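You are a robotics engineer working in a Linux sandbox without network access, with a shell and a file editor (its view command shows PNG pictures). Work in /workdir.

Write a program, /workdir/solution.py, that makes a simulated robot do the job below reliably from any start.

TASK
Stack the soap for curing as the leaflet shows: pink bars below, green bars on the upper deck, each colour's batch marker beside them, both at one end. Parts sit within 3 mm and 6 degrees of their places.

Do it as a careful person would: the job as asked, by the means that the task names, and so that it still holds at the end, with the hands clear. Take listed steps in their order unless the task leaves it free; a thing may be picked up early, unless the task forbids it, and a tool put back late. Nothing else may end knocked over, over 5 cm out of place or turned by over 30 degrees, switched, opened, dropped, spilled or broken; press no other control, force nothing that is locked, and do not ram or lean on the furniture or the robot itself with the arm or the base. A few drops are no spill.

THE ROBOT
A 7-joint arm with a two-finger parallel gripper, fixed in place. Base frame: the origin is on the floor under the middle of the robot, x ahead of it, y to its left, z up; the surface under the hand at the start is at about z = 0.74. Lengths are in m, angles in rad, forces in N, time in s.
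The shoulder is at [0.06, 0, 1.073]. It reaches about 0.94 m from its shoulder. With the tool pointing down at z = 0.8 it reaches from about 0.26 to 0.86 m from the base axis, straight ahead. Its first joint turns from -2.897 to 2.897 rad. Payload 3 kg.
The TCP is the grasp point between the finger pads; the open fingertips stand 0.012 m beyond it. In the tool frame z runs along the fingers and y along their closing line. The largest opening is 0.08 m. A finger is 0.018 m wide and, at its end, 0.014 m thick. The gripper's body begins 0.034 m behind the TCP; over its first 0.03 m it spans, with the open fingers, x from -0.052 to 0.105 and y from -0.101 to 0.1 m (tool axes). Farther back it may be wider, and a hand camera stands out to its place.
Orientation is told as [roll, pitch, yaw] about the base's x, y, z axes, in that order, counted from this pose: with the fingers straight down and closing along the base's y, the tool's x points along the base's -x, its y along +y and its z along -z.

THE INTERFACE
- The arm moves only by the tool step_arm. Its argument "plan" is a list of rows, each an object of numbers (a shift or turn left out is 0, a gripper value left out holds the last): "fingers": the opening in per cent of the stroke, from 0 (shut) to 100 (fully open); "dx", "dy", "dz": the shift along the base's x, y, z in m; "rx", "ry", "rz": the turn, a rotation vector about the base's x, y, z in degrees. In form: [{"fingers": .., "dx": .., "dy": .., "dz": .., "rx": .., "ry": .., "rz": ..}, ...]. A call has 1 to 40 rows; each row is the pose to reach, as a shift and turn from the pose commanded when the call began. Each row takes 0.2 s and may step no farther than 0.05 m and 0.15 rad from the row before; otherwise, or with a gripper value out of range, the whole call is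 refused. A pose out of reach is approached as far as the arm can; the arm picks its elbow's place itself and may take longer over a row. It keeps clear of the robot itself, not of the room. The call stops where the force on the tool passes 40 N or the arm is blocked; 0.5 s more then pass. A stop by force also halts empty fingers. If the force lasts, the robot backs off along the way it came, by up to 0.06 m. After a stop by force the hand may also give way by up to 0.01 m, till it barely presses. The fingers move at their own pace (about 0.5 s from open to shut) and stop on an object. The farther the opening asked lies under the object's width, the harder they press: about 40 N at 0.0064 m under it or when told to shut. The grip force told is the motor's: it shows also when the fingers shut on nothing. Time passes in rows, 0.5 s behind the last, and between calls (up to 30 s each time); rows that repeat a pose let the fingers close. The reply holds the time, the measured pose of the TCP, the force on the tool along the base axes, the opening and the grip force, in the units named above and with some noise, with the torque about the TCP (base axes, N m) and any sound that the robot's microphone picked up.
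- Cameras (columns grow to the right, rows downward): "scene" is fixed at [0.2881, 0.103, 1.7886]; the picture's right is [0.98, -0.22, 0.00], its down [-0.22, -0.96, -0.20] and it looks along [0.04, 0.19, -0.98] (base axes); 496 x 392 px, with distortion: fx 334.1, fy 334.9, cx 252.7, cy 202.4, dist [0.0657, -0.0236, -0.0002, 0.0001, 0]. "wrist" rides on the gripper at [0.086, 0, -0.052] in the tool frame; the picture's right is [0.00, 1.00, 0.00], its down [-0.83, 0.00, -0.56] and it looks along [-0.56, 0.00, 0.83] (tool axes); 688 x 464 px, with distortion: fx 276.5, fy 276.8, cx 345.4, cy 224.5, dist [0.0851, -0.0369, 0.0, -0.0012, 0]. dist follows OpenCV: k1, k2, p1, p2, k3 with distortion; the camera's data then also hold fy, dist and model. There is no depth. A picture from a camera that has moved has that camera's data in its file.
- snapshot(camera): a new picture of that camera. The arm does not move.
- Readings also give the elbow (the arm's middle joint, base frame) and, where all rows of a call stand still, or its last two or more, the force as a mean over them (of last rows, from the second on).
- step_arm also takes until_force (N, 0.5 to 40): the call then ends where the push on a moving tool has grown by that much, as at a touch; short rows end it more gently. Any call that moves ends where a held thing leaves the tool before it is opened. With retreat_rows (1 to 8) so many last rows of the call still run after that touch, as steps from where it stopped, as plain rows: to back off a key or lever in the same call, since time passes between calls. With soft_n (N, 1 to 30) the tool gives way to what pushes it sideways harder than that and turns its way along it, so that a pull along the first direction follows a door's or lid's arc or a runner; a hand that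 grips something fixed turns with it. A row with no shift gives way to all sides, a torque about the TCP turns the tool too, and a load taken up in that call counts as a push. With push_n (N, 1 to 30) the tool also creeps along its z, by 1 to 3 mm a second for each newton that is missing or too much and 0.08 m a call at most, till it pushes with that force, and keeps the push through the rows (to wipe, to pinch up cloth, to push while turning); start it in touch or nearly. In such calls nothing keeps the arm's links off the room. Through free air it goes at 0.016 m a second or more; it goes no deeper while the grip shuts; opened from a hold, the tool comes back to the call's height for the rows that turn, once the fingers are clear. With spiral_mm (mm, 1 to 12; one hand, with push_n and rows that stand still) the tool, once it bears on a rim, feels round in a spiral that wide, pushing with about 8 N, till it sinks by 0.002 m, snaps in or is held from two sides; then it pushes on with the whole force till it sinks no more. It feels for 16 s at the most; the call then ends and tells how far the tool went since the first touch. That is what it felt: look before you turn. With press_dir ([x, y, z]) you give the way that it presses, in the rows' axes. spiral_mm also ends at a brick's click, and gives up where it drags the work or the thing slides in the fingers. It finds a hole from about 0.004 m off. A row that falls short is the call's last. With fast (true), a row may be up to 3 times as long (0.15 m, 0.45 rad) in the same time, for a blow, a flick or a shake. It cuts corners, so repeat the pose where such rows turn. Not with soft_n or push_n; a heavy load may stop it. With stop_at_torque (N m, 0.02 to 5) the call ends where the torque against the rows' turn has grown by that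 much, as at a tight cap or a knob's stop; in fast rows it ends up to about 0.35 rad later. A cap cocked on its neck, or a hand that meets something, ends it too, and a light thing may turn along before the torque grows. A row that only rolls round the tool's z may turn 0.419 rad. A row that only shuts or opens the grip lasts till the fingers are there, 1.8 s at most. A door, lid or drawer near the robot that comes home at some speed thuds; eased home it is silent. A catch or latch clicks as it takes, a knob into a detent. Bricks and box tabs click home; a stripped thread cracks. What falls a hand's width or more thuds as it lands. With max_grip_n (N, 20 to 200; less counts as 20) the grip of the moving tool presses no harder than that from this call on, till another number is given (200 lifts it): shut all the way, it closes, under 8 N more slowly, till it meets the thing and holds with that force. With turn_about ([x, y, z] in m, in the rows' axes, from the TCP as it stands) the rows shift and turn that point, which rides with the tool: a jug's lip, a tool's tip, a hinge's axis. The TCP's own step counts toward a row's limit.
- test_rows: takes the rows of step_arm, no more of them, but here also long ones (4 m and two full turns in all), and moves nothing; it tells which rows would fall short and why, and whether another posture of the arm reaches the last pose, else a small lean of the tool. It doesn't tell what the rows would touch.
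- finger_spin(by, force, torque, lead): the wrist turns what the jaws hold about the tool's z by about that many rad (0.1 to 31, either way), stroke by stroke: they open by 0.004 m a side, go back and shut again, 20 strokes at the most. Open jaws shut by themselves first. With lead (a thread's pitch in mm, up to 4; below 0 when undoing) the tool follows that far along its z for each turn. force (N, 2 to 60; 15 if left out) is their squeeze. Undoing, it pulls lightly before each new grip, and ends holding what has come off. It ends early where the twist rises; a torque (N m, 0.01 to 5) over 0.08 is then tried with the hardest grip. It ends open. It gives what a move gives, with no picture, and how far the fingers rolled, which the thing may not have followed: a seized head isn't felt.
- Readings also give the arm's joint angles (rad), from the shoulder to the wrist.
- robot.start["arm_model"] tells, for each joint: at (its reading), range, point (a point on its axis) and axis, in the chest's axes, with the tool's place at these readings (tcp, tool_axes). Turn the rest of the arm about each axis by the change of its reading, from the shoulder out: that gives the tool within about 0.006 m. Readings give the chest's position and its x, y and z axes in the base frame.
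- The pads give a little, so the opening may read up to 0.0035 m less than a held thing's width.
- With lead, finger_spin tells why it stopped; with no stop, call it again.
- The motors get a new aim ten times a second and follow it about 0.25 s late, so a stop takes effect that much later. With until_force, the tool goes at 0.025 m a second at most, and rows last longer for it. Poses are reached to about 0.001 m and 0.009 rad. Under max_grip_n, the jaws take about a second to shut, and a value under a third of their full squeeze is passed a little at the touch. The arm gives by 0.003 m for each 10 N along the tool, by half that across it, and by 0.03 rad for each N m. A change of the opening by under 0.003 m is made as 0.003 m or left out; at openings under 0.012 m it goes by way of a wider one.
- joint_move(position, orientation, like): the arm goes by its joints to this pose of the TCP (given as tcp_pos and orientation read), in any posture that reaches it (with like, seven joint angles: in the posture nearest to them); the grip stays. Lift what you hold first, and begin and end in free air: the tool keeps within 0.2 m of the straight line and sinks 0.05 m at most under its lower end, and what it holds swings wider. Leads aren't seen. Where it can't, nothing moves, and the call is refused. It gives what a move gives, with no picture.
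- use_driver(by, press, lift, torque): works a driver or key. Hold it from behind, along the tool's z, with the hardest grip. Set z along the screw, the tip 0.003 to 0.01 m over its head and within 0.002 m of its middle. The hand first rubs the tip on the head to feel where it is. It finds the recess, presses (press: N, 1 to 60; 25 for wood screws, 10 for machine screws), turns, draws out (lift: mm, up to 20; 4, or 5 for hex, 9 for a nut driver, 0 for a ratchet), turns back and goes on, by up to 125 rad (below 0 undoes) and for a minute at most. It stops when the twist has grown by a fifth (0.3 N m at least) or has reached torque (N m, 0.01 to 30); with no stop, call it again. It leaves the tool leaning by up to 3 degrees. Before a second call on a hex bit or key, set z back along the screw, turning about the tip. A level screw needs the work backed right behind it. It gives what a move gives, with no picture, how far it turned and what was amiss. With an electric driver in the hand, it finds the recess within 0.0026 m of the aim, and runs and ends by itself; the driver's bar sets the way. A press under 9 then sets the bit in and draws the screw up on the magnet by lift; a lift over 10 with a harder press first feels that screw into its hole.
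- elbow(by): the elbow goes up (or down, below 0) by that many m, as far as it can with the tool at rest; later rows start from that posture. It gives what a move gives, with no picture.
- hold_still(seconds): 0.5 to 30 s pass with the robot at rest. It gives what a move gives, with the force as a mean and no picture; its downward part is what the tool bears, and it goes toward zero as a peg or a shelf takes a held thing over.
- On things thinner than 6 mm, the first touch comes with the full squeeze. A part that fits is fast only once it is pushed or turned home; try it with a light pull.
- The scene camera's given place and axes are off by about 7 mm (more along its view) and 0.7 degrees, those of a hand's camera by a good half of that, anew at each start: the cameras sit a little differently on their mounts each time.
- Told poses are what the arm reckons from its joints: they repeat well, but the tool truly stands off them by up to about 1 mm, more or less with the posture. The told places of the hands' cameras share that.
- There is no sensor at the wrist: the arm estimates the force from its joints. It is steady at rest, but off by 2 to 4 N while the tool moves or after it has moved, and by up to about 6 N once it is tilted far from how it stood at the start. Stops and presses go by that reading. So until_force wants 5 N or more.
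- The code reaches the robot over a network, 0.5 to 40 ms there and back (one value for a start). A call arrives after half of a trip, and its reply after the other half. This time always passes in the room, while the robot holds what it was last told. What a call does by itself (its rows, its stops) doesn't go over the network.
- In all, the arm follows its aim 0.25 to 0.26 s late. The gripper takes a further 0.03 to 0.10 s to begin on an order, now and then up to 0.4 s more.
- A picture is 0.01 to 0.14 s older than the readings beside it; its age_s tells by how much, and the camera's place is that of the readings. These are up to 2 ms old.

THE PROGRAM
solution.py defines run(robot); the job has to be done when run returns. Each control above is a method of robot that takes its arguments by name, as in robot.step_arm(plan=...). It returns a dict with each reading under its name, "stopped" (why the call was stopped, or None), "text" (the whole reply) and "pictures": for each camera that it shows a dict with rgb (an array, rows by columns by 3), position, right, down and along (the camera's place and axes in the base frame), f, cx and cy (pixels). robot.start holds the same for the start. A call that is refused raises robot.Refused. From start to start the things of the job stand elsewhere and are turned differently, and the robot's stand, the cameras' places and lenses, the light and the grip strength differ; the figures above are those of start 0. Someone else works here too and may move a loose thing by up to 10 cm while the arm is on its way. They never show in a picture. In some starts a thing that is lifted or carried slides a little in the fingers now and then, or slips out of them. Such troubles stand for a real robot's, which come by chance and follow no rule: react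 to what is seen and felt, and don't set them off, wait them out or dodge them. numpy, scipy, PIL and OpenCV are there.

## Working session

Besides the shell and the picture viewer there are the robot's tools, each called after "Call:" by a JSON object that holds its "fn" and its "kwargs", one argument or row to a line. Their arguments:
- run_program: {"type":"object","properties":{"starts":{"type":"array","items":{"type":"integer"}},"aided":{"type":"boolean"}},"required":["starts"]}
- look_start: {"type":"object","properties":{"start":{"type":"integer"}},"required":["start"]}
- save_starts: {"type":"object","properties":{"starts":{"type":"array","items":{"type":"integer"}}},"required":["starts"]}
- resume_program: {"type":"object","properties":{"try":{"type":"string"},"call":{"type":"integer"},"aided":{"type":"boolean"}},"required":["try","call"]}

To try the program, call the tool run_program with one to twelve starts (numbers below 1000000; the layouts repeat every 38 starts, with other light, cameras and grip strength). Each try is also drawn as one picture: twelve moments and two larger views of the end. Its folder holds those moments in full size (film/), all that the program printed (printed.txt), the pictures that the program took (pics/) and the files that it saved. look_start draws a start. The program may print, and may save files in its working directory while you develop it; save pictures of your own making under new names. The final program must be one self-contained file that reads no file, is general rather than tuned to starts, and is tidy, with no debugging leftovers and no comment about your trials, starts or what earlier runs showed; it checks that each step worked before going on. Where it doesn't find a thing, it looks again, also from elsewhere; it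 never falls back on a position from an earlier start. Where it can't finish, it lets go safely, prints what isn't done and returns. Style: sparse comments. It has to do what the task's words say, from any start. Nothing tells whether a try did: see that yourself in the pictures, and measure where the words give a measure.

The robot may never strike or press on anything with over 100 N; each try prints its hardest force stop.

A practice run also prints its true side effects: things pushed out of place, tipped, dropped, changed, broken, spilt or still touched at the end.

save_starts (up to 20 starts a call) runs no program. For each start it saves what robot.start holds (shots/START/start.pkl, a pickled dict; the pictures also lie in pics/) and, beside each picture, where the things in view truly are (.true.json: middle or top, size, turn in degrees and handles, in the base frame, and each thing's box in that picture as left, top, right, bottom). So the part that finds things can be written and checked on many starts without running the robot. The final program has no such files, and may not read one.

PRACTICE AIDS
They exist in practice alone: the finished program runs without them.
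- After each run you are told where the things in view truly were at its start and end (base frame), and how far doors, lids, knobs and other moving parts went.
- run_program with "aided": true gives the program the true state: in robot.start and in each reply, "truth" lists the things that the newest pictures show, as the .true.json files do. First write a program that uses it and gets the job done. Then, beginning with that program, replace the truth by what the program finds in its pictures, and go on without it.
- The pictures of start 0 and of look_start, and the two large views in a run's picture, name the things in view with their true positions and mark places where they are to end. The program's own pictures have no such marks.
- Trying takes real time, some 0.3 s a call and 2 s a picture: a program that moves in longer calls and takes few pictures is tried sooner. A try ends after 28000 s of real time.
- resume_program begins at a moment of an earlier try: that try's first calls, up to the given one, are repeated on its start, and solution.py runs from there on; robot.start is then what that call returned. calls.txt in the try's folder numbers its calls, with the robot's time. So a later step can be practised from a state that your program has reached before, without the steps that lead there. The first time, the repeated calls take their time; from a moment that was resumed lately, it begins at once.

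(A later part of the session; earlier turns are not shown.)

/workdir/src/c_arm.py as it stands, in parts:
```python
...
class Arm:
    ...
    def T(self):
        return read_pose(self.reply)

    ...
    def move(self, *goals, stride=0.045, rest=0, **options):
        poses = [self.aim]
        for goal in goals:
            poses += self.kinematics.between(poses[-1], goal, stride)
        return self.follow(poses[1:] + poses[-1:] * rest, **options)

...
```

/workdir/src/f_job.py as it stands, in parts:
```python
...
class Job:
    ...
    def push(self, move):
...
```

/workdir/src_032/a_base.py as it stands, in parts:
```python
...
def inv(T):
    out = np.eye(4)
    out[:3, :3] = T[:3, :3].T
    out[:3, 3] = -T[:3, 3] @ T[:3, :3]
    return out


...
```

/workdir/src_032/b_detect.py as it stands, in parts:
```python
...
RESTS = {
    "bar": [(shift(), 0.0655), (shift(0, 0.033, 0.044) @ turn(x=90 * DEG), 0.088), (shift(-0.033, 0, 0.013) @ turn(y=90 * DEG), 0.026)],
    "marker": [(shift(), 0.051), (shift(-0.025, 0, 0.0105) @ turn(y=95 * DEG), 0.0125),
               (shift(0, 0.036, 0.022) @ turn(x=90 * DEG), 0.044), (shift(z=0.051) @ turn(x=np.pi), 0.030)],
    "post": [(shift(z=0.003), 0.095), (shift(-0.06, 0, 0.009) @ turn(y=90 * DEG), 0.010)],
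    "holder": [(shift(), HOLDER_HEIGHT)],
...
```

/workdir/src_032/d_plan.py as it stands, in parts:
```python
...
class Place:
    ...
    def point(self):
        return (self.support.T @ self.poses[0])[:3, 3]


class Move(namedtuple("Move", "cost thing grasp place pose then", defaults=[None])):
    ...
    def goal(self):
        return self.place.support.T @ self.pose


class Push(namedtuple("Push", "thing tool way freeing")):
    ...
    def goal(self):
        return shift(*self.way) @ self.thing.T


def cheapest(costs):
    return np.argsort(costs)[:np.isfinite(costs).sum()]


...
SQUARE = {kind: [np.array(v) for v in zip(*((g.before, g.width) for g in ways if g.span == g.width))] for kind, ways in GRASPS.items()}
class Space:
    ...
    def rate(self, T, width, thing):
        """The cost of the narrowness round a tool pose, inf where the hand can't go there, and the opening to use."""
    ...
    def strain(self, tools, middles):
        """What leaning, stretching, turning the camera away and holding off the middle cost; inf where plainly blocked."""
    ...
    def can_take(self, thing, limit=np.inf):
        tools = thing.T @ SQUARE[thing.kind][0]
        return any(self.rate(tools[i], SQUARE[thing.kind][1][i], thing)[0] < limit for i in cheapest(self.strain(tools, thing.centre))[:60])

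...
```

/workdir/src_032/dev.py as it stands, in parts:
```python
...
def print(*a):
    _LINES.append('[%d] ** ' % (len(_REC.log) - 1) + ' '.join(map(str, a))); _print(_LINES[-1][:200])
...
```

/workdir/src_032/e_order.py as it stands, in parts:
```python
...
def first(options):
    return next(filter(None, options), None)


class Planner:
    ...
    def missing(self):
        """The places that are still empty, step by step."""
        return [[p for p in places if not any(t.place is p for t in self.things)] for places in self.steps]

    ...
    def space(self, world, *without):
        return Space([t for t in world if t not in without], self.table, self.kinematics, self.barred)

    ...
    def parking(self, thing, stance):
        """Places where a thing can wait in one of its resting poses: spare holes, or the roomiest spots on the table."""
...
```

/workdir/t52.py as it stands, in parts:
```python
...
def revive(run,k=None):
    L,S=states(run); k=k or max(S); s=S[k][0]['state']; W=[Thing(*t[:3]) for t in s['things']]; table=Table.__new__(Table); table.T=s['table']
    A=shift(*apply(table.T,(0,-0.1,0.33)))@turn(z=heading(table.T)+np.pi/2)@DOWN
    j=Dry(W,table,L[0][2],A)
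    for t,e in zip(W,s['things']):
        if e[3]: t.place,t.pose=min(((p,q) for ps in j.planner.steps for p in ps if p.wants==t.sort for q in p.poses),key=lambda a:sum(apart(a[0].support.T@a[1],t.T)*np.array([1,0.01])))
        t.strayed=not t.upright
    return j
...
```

```bash
cd /workdir; cat t52.py; cat runs/038_start60/printed.txt | tail -30; grep -n "" runs/038_start60/log.txt | tail -70 | cut -c1-220
```

```text
from sim import *
import phys
from rl import states
def revive(run,k=None):
    L,S=states(run); k=k or max(S); s=S[k][0]['state']; W=[Thing(*t[:3]) for t in s['things']]; table=Table.__new__(Table); table.T=s['table']
    A=shift(*apply(table.T,(0,-0.1,0.33)))@turn(z=heading(table.T)+np.pi/2)@DOWN
    j=Dry(W,table,L[0][2],A)
    for t,e in zip(W,s['things']):
        if e[3]: t.place,t.pose=min(((p,q) for ps in j.planner.steps for p in ps if p.wants==t.sort for q in p.poses),key=lambda a:sum(apart(a[0].support.T@a[1],t.T)*np.array([1,0.01])))
        t.strayed=not t.upright
    return j
if __name__=='__main__':
  for run in sys.argv[1:]:
    j=revive(run); G['print']=lambda *a:j.out.append('!'+a[0][:30]); t0=time.time()
    try: j.work()
    except Failure as e: j.out.append('FAIL '+str(e))
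    print(run,time.time()-t0,' '.join(j.out))
[114] ** STOP stopped in row 7: the held thing left the tool; the commanded pose is now the measured one
[114] ** Setback: the pink bar slipped out.
[345] ** STOP stopped in row 11: the held thing left the tool; the commanded pose is now the measured one
[345] ** Setback: the green bar slipped out.
[411] ** Setback: the arm doesn't get there: out of reach.
[443] ** STOP stopped in row 16: the held thing left the tool; the commanded pose is now the measured one
[443] ** Setback: the green bar slipped out.
[574] ** Not finished: there is no room or reach for moving the green bar.
575 calls, 150 pictures, 1912 s, cpu 216 s
390:[478] offer green bar at=(331.4 367.8 752.4) z=(1.0 -0.0 0.0) score=0 sup=0.72 fill=0.91 seen=3.35
391:[478] offer green bar at=(330.0 366.6 752.3) z=(1.0 0.0 -0.0) score=0 sup=0.70 fill=0.90 seen=3.27
392:[478] ridges green bar a=1.38 b=-1.00
393:[478] examined green bar n=4 at=(331.8 367.1 753.0) z=(-1.0 0.0 0.0)
394:[478] travel None rows=33 top=949.23
395:[483] pushed green bar way=(-167.0 72.3 0.0) at=(164.8 439.0 753.0)
396:[495] offer green bar at=(239.2 450.5 753.0) z=(-1.0 0.0 0.0) score=0.70 sup=0.66 fill=0.86 seen=3.99
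397:[495] offer green bar at=(242.0 470.1 753.0) z=(-1.0 0.0 0.0) score=0.52 sup=0.40 fill=0.81 seen=3.81
398:[495] offer green bar at=(228.6 434.7 753.0) z=(-1.0 0.0 0.0) score=0.50 sup=0.13 fill=0.67 seen=4.00
399:[495] offer green bar at=(228.0 466.9 773.7) z=(0.0 0.0 1.0) score=0.33 sup=0.12 fill=0.84 seen=3.96
400:[495] offer green bar at=(248.1 480.7 784.0) z=(0.0 1.0 0.0) score=0.29 sup=0.16 fill=0.60 seen=3.81
401:[495] offer green bar at=(226.8 446.6 773.7) z=(0.0 0.0 1.0) score=0.29 sup=0.13 fill=0.82 seen=4.00
402:[495] offer green bar at=(82.1 467.5 773.7) z=(0.0 0.0 1.0) score=0.26 sup=0.28 fill=0.32 seen=4.00
403:[495] offer green bar at=(241.4 450.6 752.0) z=(-1.0 -0.0 0.0) score=0 sup=0.80 fill=0.89 seen=3.99
404:[495] offer green bar at=(239.3 450.7 751.9) z=(-1.0 -0.0 -0.0) score=0 sup=0.77 fill=0.87 seen=3.99
405:[495] offer green bar at=(239.3 450.7 751.9) z=(-1.0 -0.0 -0.0) score=0 sup=0.77 fill=0.87 seen=3.99
406:[495] offer green bar at=(241.4 450.6 752.0) z=(-1.0 -0.0 0.0) score=0 sup=0.81 fill=0.89 seen=3.99
407:[495] offer green bar at=(241.4 450.6 752.0) z=(-1.0 0.0 0.0) score=0 sup=0.80 fill=0.89 seen=3.99
408:[495] offer green bar at=(239.3 450.7 751.9) z=(-1.0 -0.0 -0.0) score=0 sup=0.76 fill=0.87 seen=3.99
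409:[495] offer green bar at=(239.3 450.7 751.9) z=(1.0 0.0 -0.0) score=0 sup=0.78 fill=0.88 seen=4.00
410:[495] offer green bar at=(241.4 450.6 752.0) z=(1.0 0.0 0.0) score=0 sup=0.81 fill=0.89 seen=3.99
411:[495] ridges green bar a=2.00 b=-0.92
412:[495] examined green bar n=4 at=(241.4 450.6 752.0) z=(-1.0 -0.0 0.0)
413:[495] MOVE green bar cost=0.10 to=('bar', 'green')
414:[496] travel None rows=29 top=891.08
415:[500] locate green bar kept=0.74 best=0.83 moved=1.3mm/0.1°
416:[502] grip green bar width=25.90 off=(-0.1 0.4 0.1) r=(0.0 0.1 0.2) lean=0.00 at=(0.0 0.0 45.5)
417:[504] travel green bar rows=25 top=958.60
418:[507] load green bar first=1.01 sup=1.01 gain=0.00 d=(-0.0 0.0 0.0) r=(-0.0 0.0 0.0) n=128
419:[507] locate deck kept=0.68 best=0.68 moved=0.7mm/0.0°
420:[509] down green bar off=(0.2 0.4 -13.2) r=(-0.0 -0.0 -0.1) touched=True short=-0.10 f=(0.6 -0.7 -0.7)
421:[512] put green bar sup=0.72 d=(1.1 -1.2 0.0) r=(0.0 0.0 -0.1)
422:[512] MOVE green bar cost=0.59 to=('bar', 'green')
423:[512] travel None rows=15 top=993.48
424:[515] locate green bar kept=0.69 best=0.80 moved=0.7mm/0.5°
425:[517] grip green bar width=25.90 off=(-0.3 0.3 0.2) r=(-0.1 -0.2 -0.2) lean=0.00 at=(0.0 12.0 45.5)
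426:[519] travel green bar rows=27 top=958.70
427:[522] load green bar first=0.99 sup=0.99 gain=0.00 d=(-0.0 0.0 -0.0) r=(-0.0 -0.0 0.0) n=128
428:[522] locate deck kept=0.63 best=0.69 moved=0.7mm/0.0°
429:[524] down green bar off=(0.5 -0.1 -12.9) r=(-0.1 -0.0 0.2) touched=True short=-0.10 f=(0.6 1.2 0.8)
430:[527] put green bar sup=0.91 d=(1.1 -0.7 0.0) r=(0.0 0.0 -0.3)
431:[527] MOVE green bar cost=5.17 to=('bar', 'green')
432:[527] travel None rows=16 top=993.60
433:[530] locate green bar kept=0.74 best=0.82 moved=1.5mm/0.1°
434:[532] grip green bar width=25.90 off=(-0.4 -0.3 0.1) r=(0.0 0.3 0.2) lean=15.00 at=(0.0 35.0 58.5)
435:[534] travel green bar rows=22 top=972.42
436:[537] load green bar first=1.07 sup=1.07 gain=0.00 d=(0.0 0.0 -0.0) r=(-0.0 0.0 0.0) n=128
437:[537] locate deck kept=0.52 best=0.53 moved=0.2mm/0.1°
438:[539] down green bar off=(-2.8 -0.2 -12.6) r=(0.0 -0.1 -0.1) touched=True short=0.10 f=(0.9 -0.5 0.8)
439:[542] put green bar sup=0.88 d=(-0.1 0.0 0.0) r=(0.0 0.0 -0.5)
440:[542] MOVE green bar cost=3.75 to=table
441:[542] travel None rows=12 top=981.57
442:[545] locate green bar kept=0.73 best=0.79 moved=0.5mm/0.4°
443:[547] grip green bar width=25.90 off=(-0.1 0.1 0.2) r=(0.0 -0.3 -0.2) lean=30.00 at=(0.0 24.0 45.5)
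444:[549] travel green bar rows=24 top=1017.60
445:[553] load green bar first=0.99 sup=0.99 gain=0.00 d=(-0.0 0.0 -0.0) r=(-0.0 -0.0 0.0) n=128
446:[555] down green bar off=(-1.9 0.2 -4.4) r=(-0.1 0.1 0.2) touched=True short=-0.10 f=(-2.0 -2.4 3.9)
447:[558] put green bar sup=0.92 d=(0.9 -1.3 0.0) r=(0.0 0.0 -0.5)
448:[558] MOVE green bar cost=3.15 to=('bar', 'green')
449:[559] unwind None rows=17 q=(2.5 -0.4 -2.5 2.8 -0.5 -0.4 -0.3)
450:[561] unwound None q=(0.8 -0.3 0.0 2.1 0.0 1.3 -0.0)
451:[561] travel None rows=15 top=1166.00
452:[563] locate green bar kept=0.64 best=0.74 moved=1.1mm/0.0°
453:[565] grip green bar width=25.90 off=(-0.3 0.1 0.4) r=(0.1 -0.1 -0.1) lean=0.00 at=(0.0 0.0 58.5)
454:[566] travel green bar rows=23 top=971.90
455:[569] load green bar first=0.96 sup=0.96 gain=0.00 d=(-0.0 0.0 -0.0) r=(-0.0 -0.0 0.0) n=128
456:[569] locate deck kept=0.67 best=0.69 moved=0.8mm/0.0°
457:[571] down green bar off=(-0.3 0.1 -13.2) r=(0.1 -0.0 -0.2) touched=True short=0.00 f=(1.1 -0.3 0.6)
458:[574] put green bar sup=0.82 d=(0.9 -1.1 0.0) r=(0.0 0.0 0.2)
459:[574] ** Not finished: there is no room or reach for moving the green bar.
```

View /workdir/runs/038_start60/film.png

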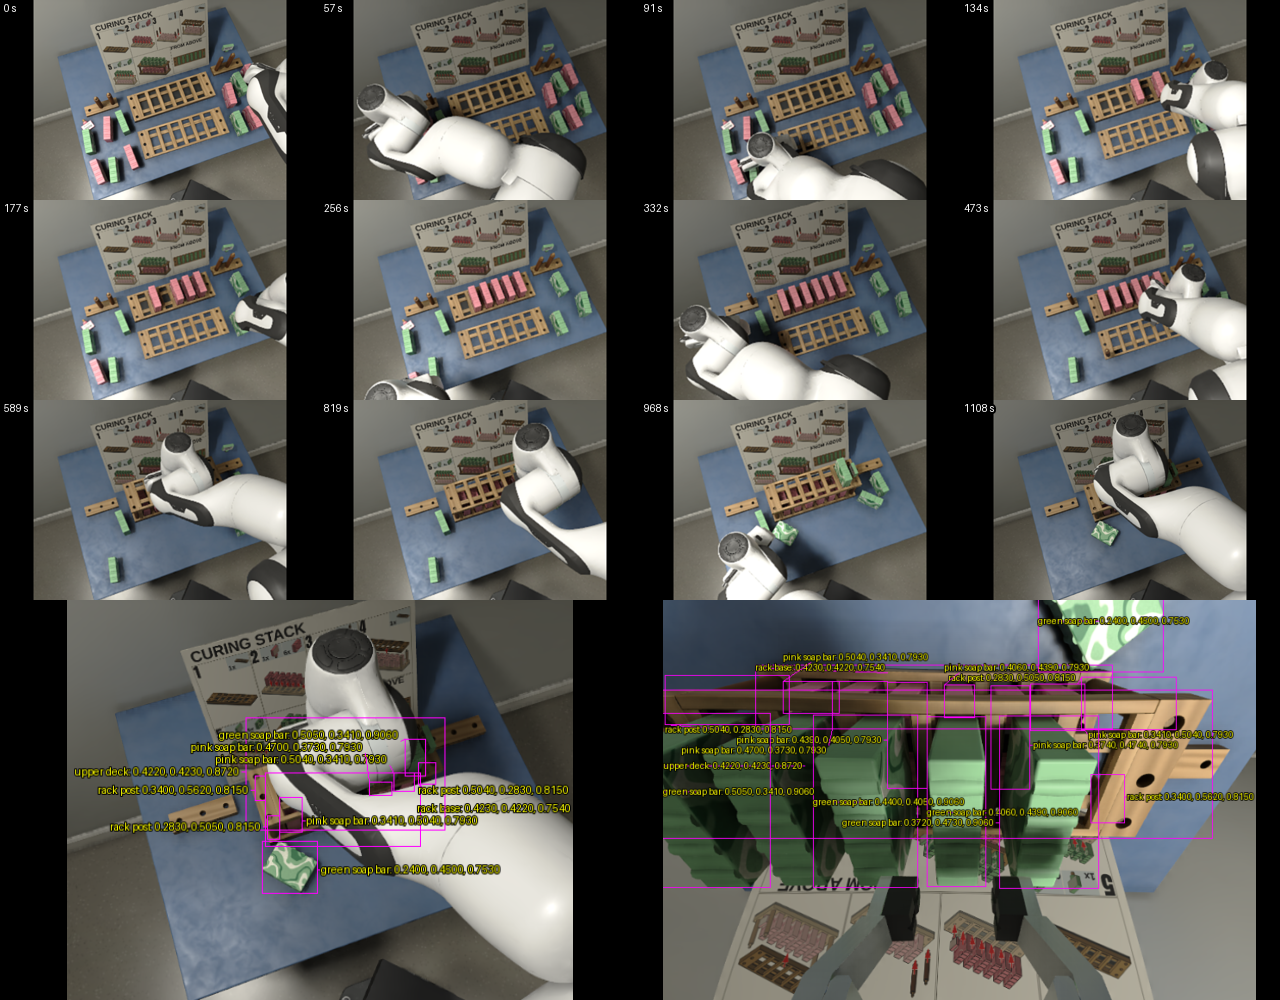

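```bash
cd /workdir; sed -n 255,340p src/d_plan.py; export OMP_NUM_THREADS=1 OPENBLAS_NUM_THREADS=1; timeout 500 python t52.py 038_start60; grep -n "" runs/038_start60/log.txt | sed -n 300,392p | grep -v offer | cut -c1-200
```

```text
        return ndimage.gaussian_filter(np.maximum(self.relief - TABLE - 0.015, 1e-3), 5)[self.cells(points)]

    def push(self, thing, freeing):
        """The handiest way of pushing a thing along one of its axes, to where it can be taken or else has most room, or None."""
        long = thing.T[:2, thing.shape.half.argmax()] if thing.kind == "post" else max(thing.T[:2, 1:3].T, key=norm)
        axes = np.arctan2(long[1], long[0]) + np.arange(4) * np.pi / 2
        angles, lengths = (axes[:, None] + np.arange(-20, 21, 5) * DEG).ravel(), np.arange(0, 0.19, 0.007)
        ways = lengths[:, None] * np.c_[np.cos(angles), np.sin(angles), 0 * angles][:, None]
        costs = np.where(self.slides(thing, ways) & (lengths > 0.02), lengths + 0.1 * abs(wrap(4 * (angles - axes[0])) / 4)[:, None], np.inf)
        if not freeing:
            share = self.crowding(thing.centre + ways) / self.crowding(thing.centre)
            costs += np.where(share < 0.8, share, np.inf)
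        tools = [self.pushers(thing, ahead) if np.isfinite(part).any() else [] for ahead, part in zip(axes, np.split(costs, 4))]
        costs[np.repeat([not found for found in tools], 9)] = np.inf
        while np.isfinite(costs).any():
            i, k = np.unravel_index(costs.argmin(), costs.shape)
            costs[norm(ways - ways[i, k]) < 0.015] = np.inf
            if not freeing or self.frees(thing, ways[i, k]):
                for T in tools[i // 9]:
                    if self.allows(move := Push(thing, inv(thing.T) @ T, ways[i, k], freeing)):
                        return move
        return None

    def allows(self, move):
        thing, there = move.thing, move.thing.at(move.goal)
        if isinstance(move, Push):
            return (self.sweeps(thing.T @ move.tool, move.way) and self.slides(thing, np.linspace(0, move.way, 20)[None]).all()
                    and (not move.freeing or self.frees(thing, move.way)))
        grasp = move.grasp
        return (self.fits(thing, move.place, move.pose) and self.rate(thing.T @ grasp.before, grasp.span, thing)[0] < np.inf
                and self.rate(move.goal @ grasp.after, grasp.width, there)[0] < np.inf and (not move.then or self.allows(move.then)))

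    def route(self, A, B, opening, load=None):
        """Rows from A up, across and down to B, for the hand and a load (its shape and its pose in the hand), or None."""
        boxes, between = hand_boxes(opening), self.kinematics.between

        def gap(T, floor=TABLE, sag=0.0):
            hand = self.gaps(T, boxes, floor).min()
            return min(hand, self.gaps(shift(z=-sag) @ T @ load[1], load[0].boxes, floor).min()) if load else hand

        def in_front(T):
            return shift(*(-max(0, (inv(self.table.T) @ T)[1, 3] + 0.03) * self.table.T[:3, 1])) @ T

        def raised(T, height):
            return next(filter(self.reaches, (at_height(T, z) for z in np.arange(height, T[2, 3], -0.025))), T)

        halfway = between(A, B, 9, 9, 2)[0]
        centred = shift(*(apply(self.table.T, (0, -0.08, 0)) - halfway[:3, 3])) @ halfway
        for easing, height in itertools.product((9, 0.1), np.arange(max(A[2, 3], B[2, 3]), 1.25, 0.025)):
            ends = [raised(T, height) for T in (A, B)]
            gaps = np.array([gap(T, TABLE + 0.06, 0.008) for T in ends])
            if gaps.min() < (0.018 if easing > 1 else 0.003):
                continue
            if not all(gap(T) > 0.0005 for P, Q in zip((A, B), ends) for T in between(P, Q, 0.02)):
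                continue

            def clear(T):
                return gap(T, TABLE + 0.06, 0.008) > min(0.018, *(gaps - 0.002 + easing * norm(np.array(ends)[:, :3, 3] - T[:3, 3])))

            for vias in ([], [in_front(A), in_front(B)], [in_front(A), centred, in_front(B)]):
                stops = ends[:1] + [raised(T, height) for T in vias] + ends[1:]
                across = [T for P, Q in zip(stops, stops[1:]) for T in between(P, Q, 0.022, 0.1)]
                if all(clear(T) for T in across) and all(self.reaches(T) for T in across[::2]):
                    stops = [A] + stops + [B]
                    legs = [between(P, Q) for P, Q in zip(stops, stops[1:]) if max(apart(P, Q)) > 2e-4]
                    return [T for leg in legs for T in leg + leg[-1:]]
        return None

    def clear_heights(self, frame, spots, clouds):
        """For each cloud that rides with the tool, the lowest tool height at each spot (whole cells from a level frame)."""
        cell, half = 0.004, 300
        ground = apply(inv(self.table.T) @ frame, level_grid((0, 0), half * cell, 0, cell).swapaxes(0, 1))
        relief, cloud = np.where(ground[..., 1] > self.table.half[1], 2.0, TABLE), np.vstack(self.clouds)
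        np.maximum.at(relief, tuple(np.round(apply(inv(frame), cloud)[:, :2] / cell + half).astype(int).T), cloud[:, 2])
        relief = cv2.dilate(relief, cv2.getStructuringElement(cv2.MORPH_ELLIPSE, (7, 7))).astype(np.float32)
        flat, heights = np.array([len(relief), 1]), []
        for points in clouds:
            points = points[np.argsort(points[:, 2])] @ frame[:3, :3]
            offsets, lowest = np.unique(np.round(points[:, :2] / cell).astype(int) @ flat, return_index=True)
            under = relief.take(((spots + half) @ flat)[:, None] + offsets, mode="clip")
            heights.append((under - points[lowest, 2].astype(np.float32)).max(1))
        return np.array(heights, float)

    def low_route(self, A, B, opening, load):
        """Rows from A to B that keep a load low and away from the table's edges, where a fall does least harm, or None."""
        kinematics, boxes = self.kinematics, hand_boxes(opening)
038_start60 6.0728209018707275 FAIL there is no room or reach for moving the green bar
310:[378] ridges green bar a=1.50 b=-0.63
311:[378] examined green bar n=4 at=(407.1 164.6 753.0) z=(-1.0 0.0 0.0)
312:[378] MOVE green bar cost=7.96 to=table
313:[379] travel None rows=17 top=891.23
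314:[381] locate green bar kept=0.70 best=0.71 moved=0.3mm/0.0°
315:[383] grip green bar width=66.00 off=(-0.1 0.2 0.0) r=(0.1 0.0 -0.0) lean=15.00 at=(-5.0 20.0 33.0)
316:[384] travel green bar rows=27 top=836.51
317:[388] load green bar first=0.77 sup=0.98 gain=154.03 d=(-0.0 -0.0 3.2) r=(-0.0 -0.0 0.0) n=128
318:[390] down green bar off=(4.9 -0.3 -1.1) r=(-0.0 0.0 -0.2) touched=True short=-3.08 f=(-1.3 -0.1 2.6)
336:[403] ridges green bar a=-0.29 b=-1.50
337:[403] examined green bar n=4 at=(307.9 288.1 783.1) z=(0.0 1.0 0.0)
338:[403] MOVE green bar cost=11.59 to=table
339:[403] travel None rows=29 top=922.16
340:[406] locate green bar kept=0.64 best=0.86 moved=1.5mm/0.1°
341:[408] grip green bar width=25.90 off=(0.5 0.1 0.3) r=(-0.0 -0.1 -0.1) lean=15.00 at=(0.0 24.0 58.5)
342:[410] travel green bar rows=25 top=859.73
343:[411] ** Setback: the arm doesn't get there: out of reach.
344:[441] stock base sup=0.81 fill=0.82 seen=1.68 moved=0.5mm/0.0°
345:[441] stock deck sup=0.78 fill=0.96 seen=4.76 moved=0.5mm/0.0°
346:[441] stock holder sup=0.78 fill=0.97 seen=2.56 moved=0.2mm/0.2°
347:[441] stock green bar sup=0.76 fill=0.88 seen=5.98 moved=0.3mm/0.1°
348:[441] stock green bar sup=0.77 fill=0.94 seen=4.30 moved=0.1mm/0.2°
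349:[441] stock green bar sup=0.77 fill=0.94 seen=6.41 moved=0.1mm/0.1°
350:[441] stock green bar sup=0.74 fill=0.94 seen=2.44 moved=0.3mm/0.2°
351:[441] stock green bar sup=0.56 fill=0.90 seen=5.23 moved=0.9mm/0.1°
352:[441] stock holder sup=0.86 fill=0.90 seen=3.50 moved=0.7mm/0.1°
353:[441] stock green marker sup=0.79 fill=0.78 seen=3.59 moved=1.1mm/0.0°
354:[441] MOVE green bar cost=7.99 to=table
355:[442] travel green bar rows=22 top=1031.81
356:[443] ** STOP stopped in row 16: the held thing left the tool; the commanded pose is now the measured one
357:[443] SOUND thud
358:[443] ** Setback: the green bar slipped out.
359:[444] unwind None rows=21 q=(-1.0 -0.0 2.4 2.4 -0.9 1.8 -0.6)
360:[447] unwound None q=(0.8 -0.2 0.0 2.1 0.0 1.3 -0.0)
361:[469] stock base sup=0.81 fill=0.83 seen=2.21 moved=0.4mm/0.0°
362:[469] stock deck sup=0.80 fill=0.95 seen=5.76 moved=0.6mm/0.0°
363:[469] stock holder sup=0.80 fill=0.97 seen=4.57 moved=0.2mm/0.2°
364:[469] stock green bar sup=0.78 fill=0.90 seen=7.92 moved=0.2mm/0.1°
365:[469] stock green bar sup=0.81 fill=0.95 seen=5.81 moved=0.1mm/0.3°
366:[469] stock green bar sup=0.76 fill=0.94 seen=8.29 moved=0.1mm/0.2°
367:[469] stock green bar sup=0.75 fill=0.90 seen=3.39 moved=0.4mm/0.3°
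368:[469] stock green bar sup=0.66 fill=0.92 seen=6.85 moved=0.7mm/0.1°
369:[469] stock holder sup=0.84 fill=0.91 seen=5.41 moved=0.5mm/0.0°
370:[469] stock green marker sup=0.75 fill=0.82 seen=4.05 moved=1.2mm/0.4°
392:[478] ridges green bar a=1.38 b=-1.00
```

```bash
cd /workdir; cat src/c_arm.py; cat sim.py
```

```text
# ---------------------------------------------------------------- the arm

FOLDED = 0.517
OUT_OF_REACH = "out of reach"


def read_pose(reply):
    T = shift(*reply["tcp_pos"])
    T[:3, :3] = Rotation.from_euler("xyz", reply["orientation"]).as_matrix()
    return T @ DOWN


class Kinematics:
    def __init__(self, start):
        model = start["arm_model"]
        chest = np.array(start["chest position"])
        self.at, self.range = np.array(model["at"]), np.array(model["range"])
        self.points = np.array(model["point"]) + chest
        self.axes = np.array(model["axis"]) / norm(model["axis"])[:, None]
        self.shoulder = self.points[0]
        self.tool = read_pose(start)
        wrist = apply(inv(self.tool), self.points[5])
        self.wrist_back, self.wrist_aside = -wrist[2], norm(wrist[:2])
        self.length = norm(self.points[3] - self.shoulder) + norm(self.points[5] - self.points[3])

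    def slack(self, tools):
        """By how much the arm would be short of straight at each tool pose."""
        to = tools[..., :3, 3] - self.wrist_back * tools[..., :3, 2] - self.shoulder
        along = (to * tools[..., :3, 2]).sum(-1)
        return self.length - np.hypot(along, np.sqrt((to ** 2).sum(-1) - along ** 2) - self.wrist_aside)

    def forward(self, q):
        R, t, points, axes = np.eye(3), np.zeros(3), [], []
        for point, axis, angle in zip(self.points, self.axes, q - self.at):
            points.append(R @ point + t)
            axes.append(R @ axis)
            R = R @ cv2.Rodrigues(axis * angle)[0]
            t = points[-1] - R @ point
        T = shift(*t)
        T[:3, :3] = R
        return T @ self.tool, np.array(points), np.array(axes)

    def righting(self, joints):
        """Tool poses that turn a flipped wrist back: straight up with the wrist stiff, round a cone, and down to face the table."""
        way, bend = [np.array(joints)], np.copysign(0.4, joints[5])
        for _ in range(20):
            T, points, axes = self.forward(way[-1])
            J, change = np.cross(axes, T[:3, 3] - points).T, np.eye(7)[5] * 0.12 * (bend - way[-1][5])
            change[[0, 1, 3]] = np.linalg.solve(J[:, [0, 1, 3]], (0, 0, 0.025) - J @ change)
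            way.append(way[-1] + change)
            if T[2, 3] > 1.08:
                break
        roll = np.clip(joints[4] + joints[6], *(self.range[6] + (0.3, -0.3)))
        for wrist in ((joints[4], bend, joints[6]), (0, bend, roll), (0, 1, roll)):
            goal = np.r_[way[-1][:4], wrist]
            way += list(np.linspace(way[-1], goal, 2 + int(abs(goal - way[-1]).sum() / 0.14))[1:])
        return [self.forward(q)[0] for q in way]

    def split(self, T):
        """The tool's yaw, unwrapped to suit the last joint's range, and its lean in the yawed frame."""
        R = T @ DOWN
        w = Rotation.from_matrix(R[:3, :3]).as_quat()
        yaw = 2 * np.arctan2(w[2], w[3])
        middle = self.bearing(T) - self.range[6].mean()
        return middle + wrap(yaw - middle), rotvec(turn(z=-yaw) @ R)

    def bearing(self, T):
        return np.arctan2(T[1, 3] - self.shoulder[1], T[0, 3] - self.shoulder[0])

    def solve(self, T):
        """Joint places and axes of an elbow-up posture for a tool pose, or None where it is out of comfortable reach."""
        bearing = self.bearing(T)
        q = np.array([bearing, 0.3, 0, 1.9, 0, 0.9, bearing - self.split(T)[0]])
        if not 0.001 < self.slack(T) < FOLDED or abs(q[6] - self.range[6].mean()) > 3.05:
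            return None
        low = np.maximum(self.range[:, 0] + 0.12, (-9, -9, -1.0, 0.55, -2.2, -9, -9))
        high = np.minimum(self.range[:, 1] - (0.12, 0.12, 0.12, -0.2, 0.12, 0.2, 0.12), (9, 9, 1.0, 9, 2.2, 9, 9))
        ease = np.array([1, 1, 0.1, 1, 1, 1, 1])
        for _ in range(30):
            now, points, axes = self.forward(q)
            error = np.r_[T[:3, 3] - now[:3, 3], 0.3 * cv2.Rodrigues(T[:3, :3] @ now[:3, :3].T)[0][:, 0]]
            if norm(error) < 7e-4:
                return points, axes
            J, weights = np.c_[np.cross(axes, now[:3, 3] - points), 0.3 * axes].T, ease
            for _ in range(2):
                move = weights * J.T.dot(np.linalg.solve(J * weights @ J.T + 1e-4 * np.eye(6), error))
                weights = ease * ~((q <= low) & (move < 0) | (q >= high) & (move > 0))
            q = np.clip(q + move / max(1, abs(move).max() / 0.5), low, high)
        return None

    def blend(self, A, B, shares):
        """The tool's turns at shares of the way from A to B, going round the way that the last joint allows."""
        (yaw_a, lean_a), (yaw_b, lean_b) = self.split(A), self.split(B)
        return [turn(z=yaw_a + k * (yaw_b - yaw_a)) @ turn(*(lean_a + k * (lean_b - lean_a))) @ DOWN for k in shares]

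    def sweep(self, A, B):
        (yaw_a, lean_a), (yaw_b, lean_b) = self.split(A), self.split(B)
        return np.hypot(yaw_b - yaw_a, norm(lean_b - lean_a))

    def between(self, A, B, stride=0.045, angle=0.13, least=1):
        """Poses from A (left out) to B."""
        way = B[:3, 3] - A[:3, 3]
        n = max(least, int(np.ceil(max(norm(way) / stride, self.sweep(A, B) / angle))))
        shares = np.arange(1, n + 1) / n
        return [shift(*(A[:3, 3] + k * way)) @ R for k, R in zip(shares, self.blend(A, B, shares))]


class Arm:
    def __init__(self, robot):
        self.robot = robot
        self.kinematics = Kinematics(robot.start)
        self.reply = robot.start
        self.aim = self.T

    @property
    def T(self):
        return read_pose(self.reply)

    @property
    def width(self):
        return self.reply["width"]

    @property
    def wound(self):
        return abs(self.reply["joint angles"][2]) > 1.3

    @property
    def flipped(self):
        """Whether the wrist has turned over and run against a limit."""
        q = np.array(self.reply["joint angles"])
        return abs(q[4]) > 1.6 and abs(q[4:, None] - self.kinematics.range[4:]).min() < 0.04

    def follow(self, poses, opening=None, **options):
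        """Runs through the poses, one to a row. Returns why the arm stopped early, or None."""
        for k in range(0, len(poses), 20):
            part, rows = poses[k:k + 20], []
            for T in part:
                values = np.r_[T[:3, 3] - self.aim[:3, 3], rotvec(T @ inv(self.aim)) / DEG]
                rows.append(dict(zip(("dx", "dy", "dz", "rx", "ry", "rz"), map(float, values))))
                if opening is not None:
                    rows[-1]["fingers"] = float(np.clip(opening / 0.0008, 0, 100))
            try:
                self.reply = self.robot.step_arm(plan=rows, **options)
            except self.robot.Refused as refusal:
                return str(refusal)
            # The commanded pose isn't told: it is tracked from the rows and, in free air, pulled toward the readings.
            error = inv(part[-1]) @ self.T
            distance, angle = apart(part[-1], self.T)
            if self.reply["stopped"] or distance > 0.008 or angle > 0.05:
                self.aim = self.T
                return self.reply["stopped"] or OUT_OF_REACH
            pull = 0 if options else 1 if distance > 0.002 or angle > 0.02 else 0.25
            self.aim = part[-1] @ step(pull * np.r_[error[:3, 3], rotvec(error)])
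            if "leant on" in self.reply["text"]:
                return "the arm leant on something"
        return None

    def lift_elbow(self):
        posture = self.kinematics.solve(self.T)
        if posture and norm(posture[0][3] - self.reply["elbow"]) > 0.03:
            with suppress(self.robot.Refused):
                self.reply = self.robot.elbow(by=0.2)

    def take_posture(self, joints):
        with suppress(self.robot.Refused):
            self.reply = self.robot.joint_move(position=self.reply["tcp_pos"], orientation=self.reply["orientation"], like=joints.tolist())
        self.aim = self.T

    def move(self, *goals, stride=0.045, rest=0, **options):
        poses = [self.aim]
        for goal in goals:
            poses += self.kinematics.between(poses[-1], goal, stride)
        return self.follow(poses[1:] + poses[-1:] * rest, **options)

    def grip(self, opening):
        aim = self.aim
        self.follow([aim], opening)
        self.aim = aim
# dry run: real planner, routes and arm code on a perfect arm, no pictures
import sys,time
from dl import *
G=code('a_base','b_find','b_fit','b_detect','c_arm','d_plan','e_order','f_job'); globals().update(G)
WS=pickle.load(open('worlds.pkl','rb'))
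def get(n):
    st,W,tb,A=WS[n]; table=Table.__new__(Table); table.T=tb.copy()
    return [Thing(k,c,T.copy()) for k,c,T in W],table,st,A
class Fake:
    class Refused(Exception): pass
    def __init__(s,st,A): s.start=st; s.T=A; s.width=0.08; s.rows=0
    def reply(s): return dict(tcp_pos=s.T[:3,3].tolist(),orientation=Rotation.from_matrix((s.T@inv(DOWN))[:3,:3]).as_euler('xyz').tolist(),width=s.width,stopped=None,text='',force=[0,0,0],**{'joint angles':[0]*7})
    def step_arm(s,plan,**k):
        P=T0=s.T
        for r in plan:
            T=shift(*(T0[:3,3]+[r['dx'],r['dy'],r['dz']]))@turn(*(np.array([r['rx'],r['ry'],r['rz']])*DEG))@shift(*-T0[:3,3])@T0
            d,a=apart(P,T); assert d<=0.05 and a<=0.15,(d,a); P=T; s.rows+=1
            if 'fingers' in r: s.width=r['fingers']*0.0008 or s.job.expect
        s.T=P; return s.reply()
class Dry(Job):
    def __init__(s,W,table,st,A):
        s.robot=Fake(st,A); s.robot.job=s; s.arm=Arm(s.robot); s.arm.reply=s.robot.reply(); s.arm.aim=A; s.kinematics=s.arm.kinematics
        s.mount=shift(0.086,0,-0.052); s.mount[:3,:3]=np.array([[0,1,0],[-.829,0,-.559],[-.559,0,.829]]).T
        s.things=W; s.planner=Planner(W,table,s.kinematics); s.held=s.grasp=s.in_hand=None; s.arm.lift_elbow=lambda:None
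        s.moves,s.alarms,s.redone,s.setbacks=0,Counter(),Counter(),Counter(); s.out=[]; s.t=time.time()
    def look(s):
        if s.held: s.held.T=s.arm.T@s.in_hand
    watch_load=look
    def first_survey(s): pass
    def tour(s,*a): return []
    def take_stock(s,views): return True
    def check(s,*a): pass
    def find_anew(s,t): t.place=None; t.awry=False
    def locate(s,*a): pass
    def inspect(s,thing):
        if not thing.done: thing.place=None
    def lower(s,move,offset):
        s.arm.move(move.goal@inv(s.in_hand)); return 0
    def push(s,m):
        s.expect=0; dt=time.time()-s.t; s.t=time.time(); s.out.append(f'PUSH{1000*norm(m.way):.0f}({dt:.0f}s)'); s.travel(backed(m.thing.T@m.tool,0.06),0); s.arm.move(m.goal@m.tool); m.thing.T=m.goal; s.moves+=1; s.rise(0.06)
    def pick(s,m):
        s.expect=m.grasp.width; t=m.thing; ln=lambda T:round(np.degrees(np.arccos(min(1,-T[2,2])))); l=(ln(t.T@m.grasp.before),ln(m.goal@m.grasp.after)); dt=time.time()-s.t; s.t=time.time()
        s.out.append((t.colour[0] if t.kind in('bar','marker') else '')+t.kind[0].upper()+(f'{m.cost:.0f}' if m.cost>3.5 else '')+(f'/{l[0]},{l[1]}' if sum(l)>22 else '')+('' if m.place.wants else '>'+getattr(m.place.support,'kind','table'))+(f'({dt:.0f}s)' if dt>8 else ''))
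        Job.pick(s,m)
_low=Space.low_route; LOW=[]
def low(s,A,B,o,load):
    t=time.time(); r=_low(s,A,B,o,load); LOW.append((r,time.time()-t,s,A,B,load)); return r
Space.low_route=low
def dry(W,table,st,A,quiet=False):
    LOW.clear(); j=Dry(W,table,st,A); G['print']=lambda *a:j.out.append('!'+a[0][:22]); t0=time.time()
    try: j.work(); ok=True
    except (Failure,Setback) as e: j.out.append('FAIL '+str(e)); ok=False
    out=[o for o in j.out if o not in('pB','gB','P','D','pM','gM')]
    return ok,f'{j.moves} moves {time.time()-t0:.0f}s {j.robot.rows} rows low {sum(bool(l[0]) for l in LOW)}/{len(LOW)} {np.mean([l[1] for l in LOW]):.1f}s n={np.mean([len(l[0]) for l in LOW if l[0]]):.0f} '+' '.join(out),j
if __name__=='__main__':
    for n in map(int,sys.argv[1:]): print(n,dry(*get(n))[1],flush=True)
```

```bash
cd /workdir; cat > t87.py <<'E'
from t52 import *
j=revive('038_start60'); P=j.planner
t=[t for t in j.things if t.kind=='bar' and not t.done][0]
print(t.T, inv(P.base.T)@t.T, P.table.half, inv(P.table.T)@P.base.T)
sp=P.space(j.things,t)
print('can_take',sp.can_take(t),sp.can_take(t,1))
tools=t.T@SQUARE['bar'][0]; c=sp.strain(tools,t.centre)
for i in cheapest(c)[:12]: print(i,round(c[i],2),SQUARE['bar'][1][i],np.round(SQUARE['bar'][0][i][:3,3],3),round(np.degrees(np.arccos(-tools[i][2,2]))),sp.rate(tools[i],SQUARE['bar'][1][i],t))
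places=first(P.missing())
print([p.point for p in places])
for st in range(len(RESTS['bar'])):
    pl=P.parking(t,st); print(st,len(pl),[np.round(p.point[:2],2) for p in pl]); m=sp.move(t,pl); print(m and (m.cost,m.goal[:3,3]))
print('push',sp.push(t,True)); print('push room',sp.push(t,False))
E
export OMP_NUM_THREADS=1 OPENBLAS_NUM_THREADS=1; python t87.py; grep -n "RESTS" -A8 src/a_base.py | head -40
```

```text
[[ 1.32371829e-02  6.59696420e-02  9.97733824e-01  2.07752056e-01]
 [-1.63527152e-03  9.97821342e-01 -6.59537331e-02  4.52794979e-01]
 [-9.99911047e-01 -7.58524079e-04  1.33162219e-02  7.51562373e-01]
 [ 0.00000000e+00  0.00000000e+00  0.00000000e+00  1.00000000e+00]] [[ 1.04843830e-02 -6.61843245e-01  7.49568941e-01 -1.72335584e-01]
 [ 8.24468540e-03  7.49641877e-01  6.61792325e-01 -1.31056146e-01]
 [-9.99911047e-01 -7.58524079e-04  1.33162219e-02 -1.64376266e-02]
 [ 0.00000000e+00  0.00000000e+00  0.00000000e+00  1.00000000e+00]] [0.394 0.309] [[ 1.00000000e+00 -4.89415799e-18  0.00000000e+00  5.28778728e-03]
 [-4.89415799e-18  1.00000000e+00  0.00000000e+00 -2.52263786e-02]
 [ 0.00000000e+00  0.00000000e+00  1.00000000e+00  2.80000000e-02]
 [ 0.00000000e+00  0.00000000e+00  0.00000000e+00  1.00000000e+00]]
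can_take False False
499 0.88 0.066 [-0.005 -0.032  0.033] 15 (inf, None)
623 0.88 0.066 [ 0.005 -0.032  0.033] 15 (inf, None)
473 1.74 0.066 [-0.005 -0.032  0.033] 15 (inf, None)
597 1.74 0.066 [ 0.005 -0.032  0.033] 15 (inf, None)
546 2.03 0.066 [ 0.005 -0.02   0.033] 30 (inf, None)
422 2.03 0.066 [-0.005 -0.02   0.033] 30 (inf, None)
474 2.42 0.066 [-0.005 -0.032  0.033] 30 (inf, np.float64(0.07050000000000001))
598 2.42 0.066 [ 0.005 -0.032  0.033] 30 (inf, np.float64(0.07050000000000001))
423 3.17 0.066 [-0.005 -0.02   0.033] 45 (inf, np.float64(0.07050000000000001))
475 3.55 0.066 [-0.005 -0.032  0.033] 45 (inf, np.float64(0.07050000000000001))
[array([0.34116714, 0.50440408, 0.873     ])]
0 12 [array([0.13, 0.5 ]), array([0.49, 0.13]), array([0.15, 0.56]), array([0.55, 0.16]), array([0.15, 0.45]), array([0.2, 0.4]), array([0.24, 0.36]), array([0.28, 0.32]), array([0.32, 0.28]), array([0.36, 0.23]), array([0.41, 0.19]), array([0.46, 0.19])]
None
1 12 [array([0.15, 0.53]), array([0.52, 0.16]), array([0.18, 0.58]), array([0.57, 0.18]), array([0.18, 0.47]), array([0.22, 0.43]), array([0.26, 0.38]), array([0.3 , 0.34]), array([0.35, 0.3 ]), array([0.39, 0.26]), array([0.43, 0.21]), array([0.49, 0.21])]
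None
2 12 [array([0.1 , 0.53]), array([0.47, 0.16]), array([0.13, 0.58]), array([0.53, 0.18]), array([0.13, 0.47]), array([0.17, 0.43]), array([0.21, 0.38]), array([0.26, 0.34]), array([0.3, 0.3]), array([0.34, 0.26]), array([0.38, 0.21]), array([0.44, 0.21])]
None
push None
push room None
```

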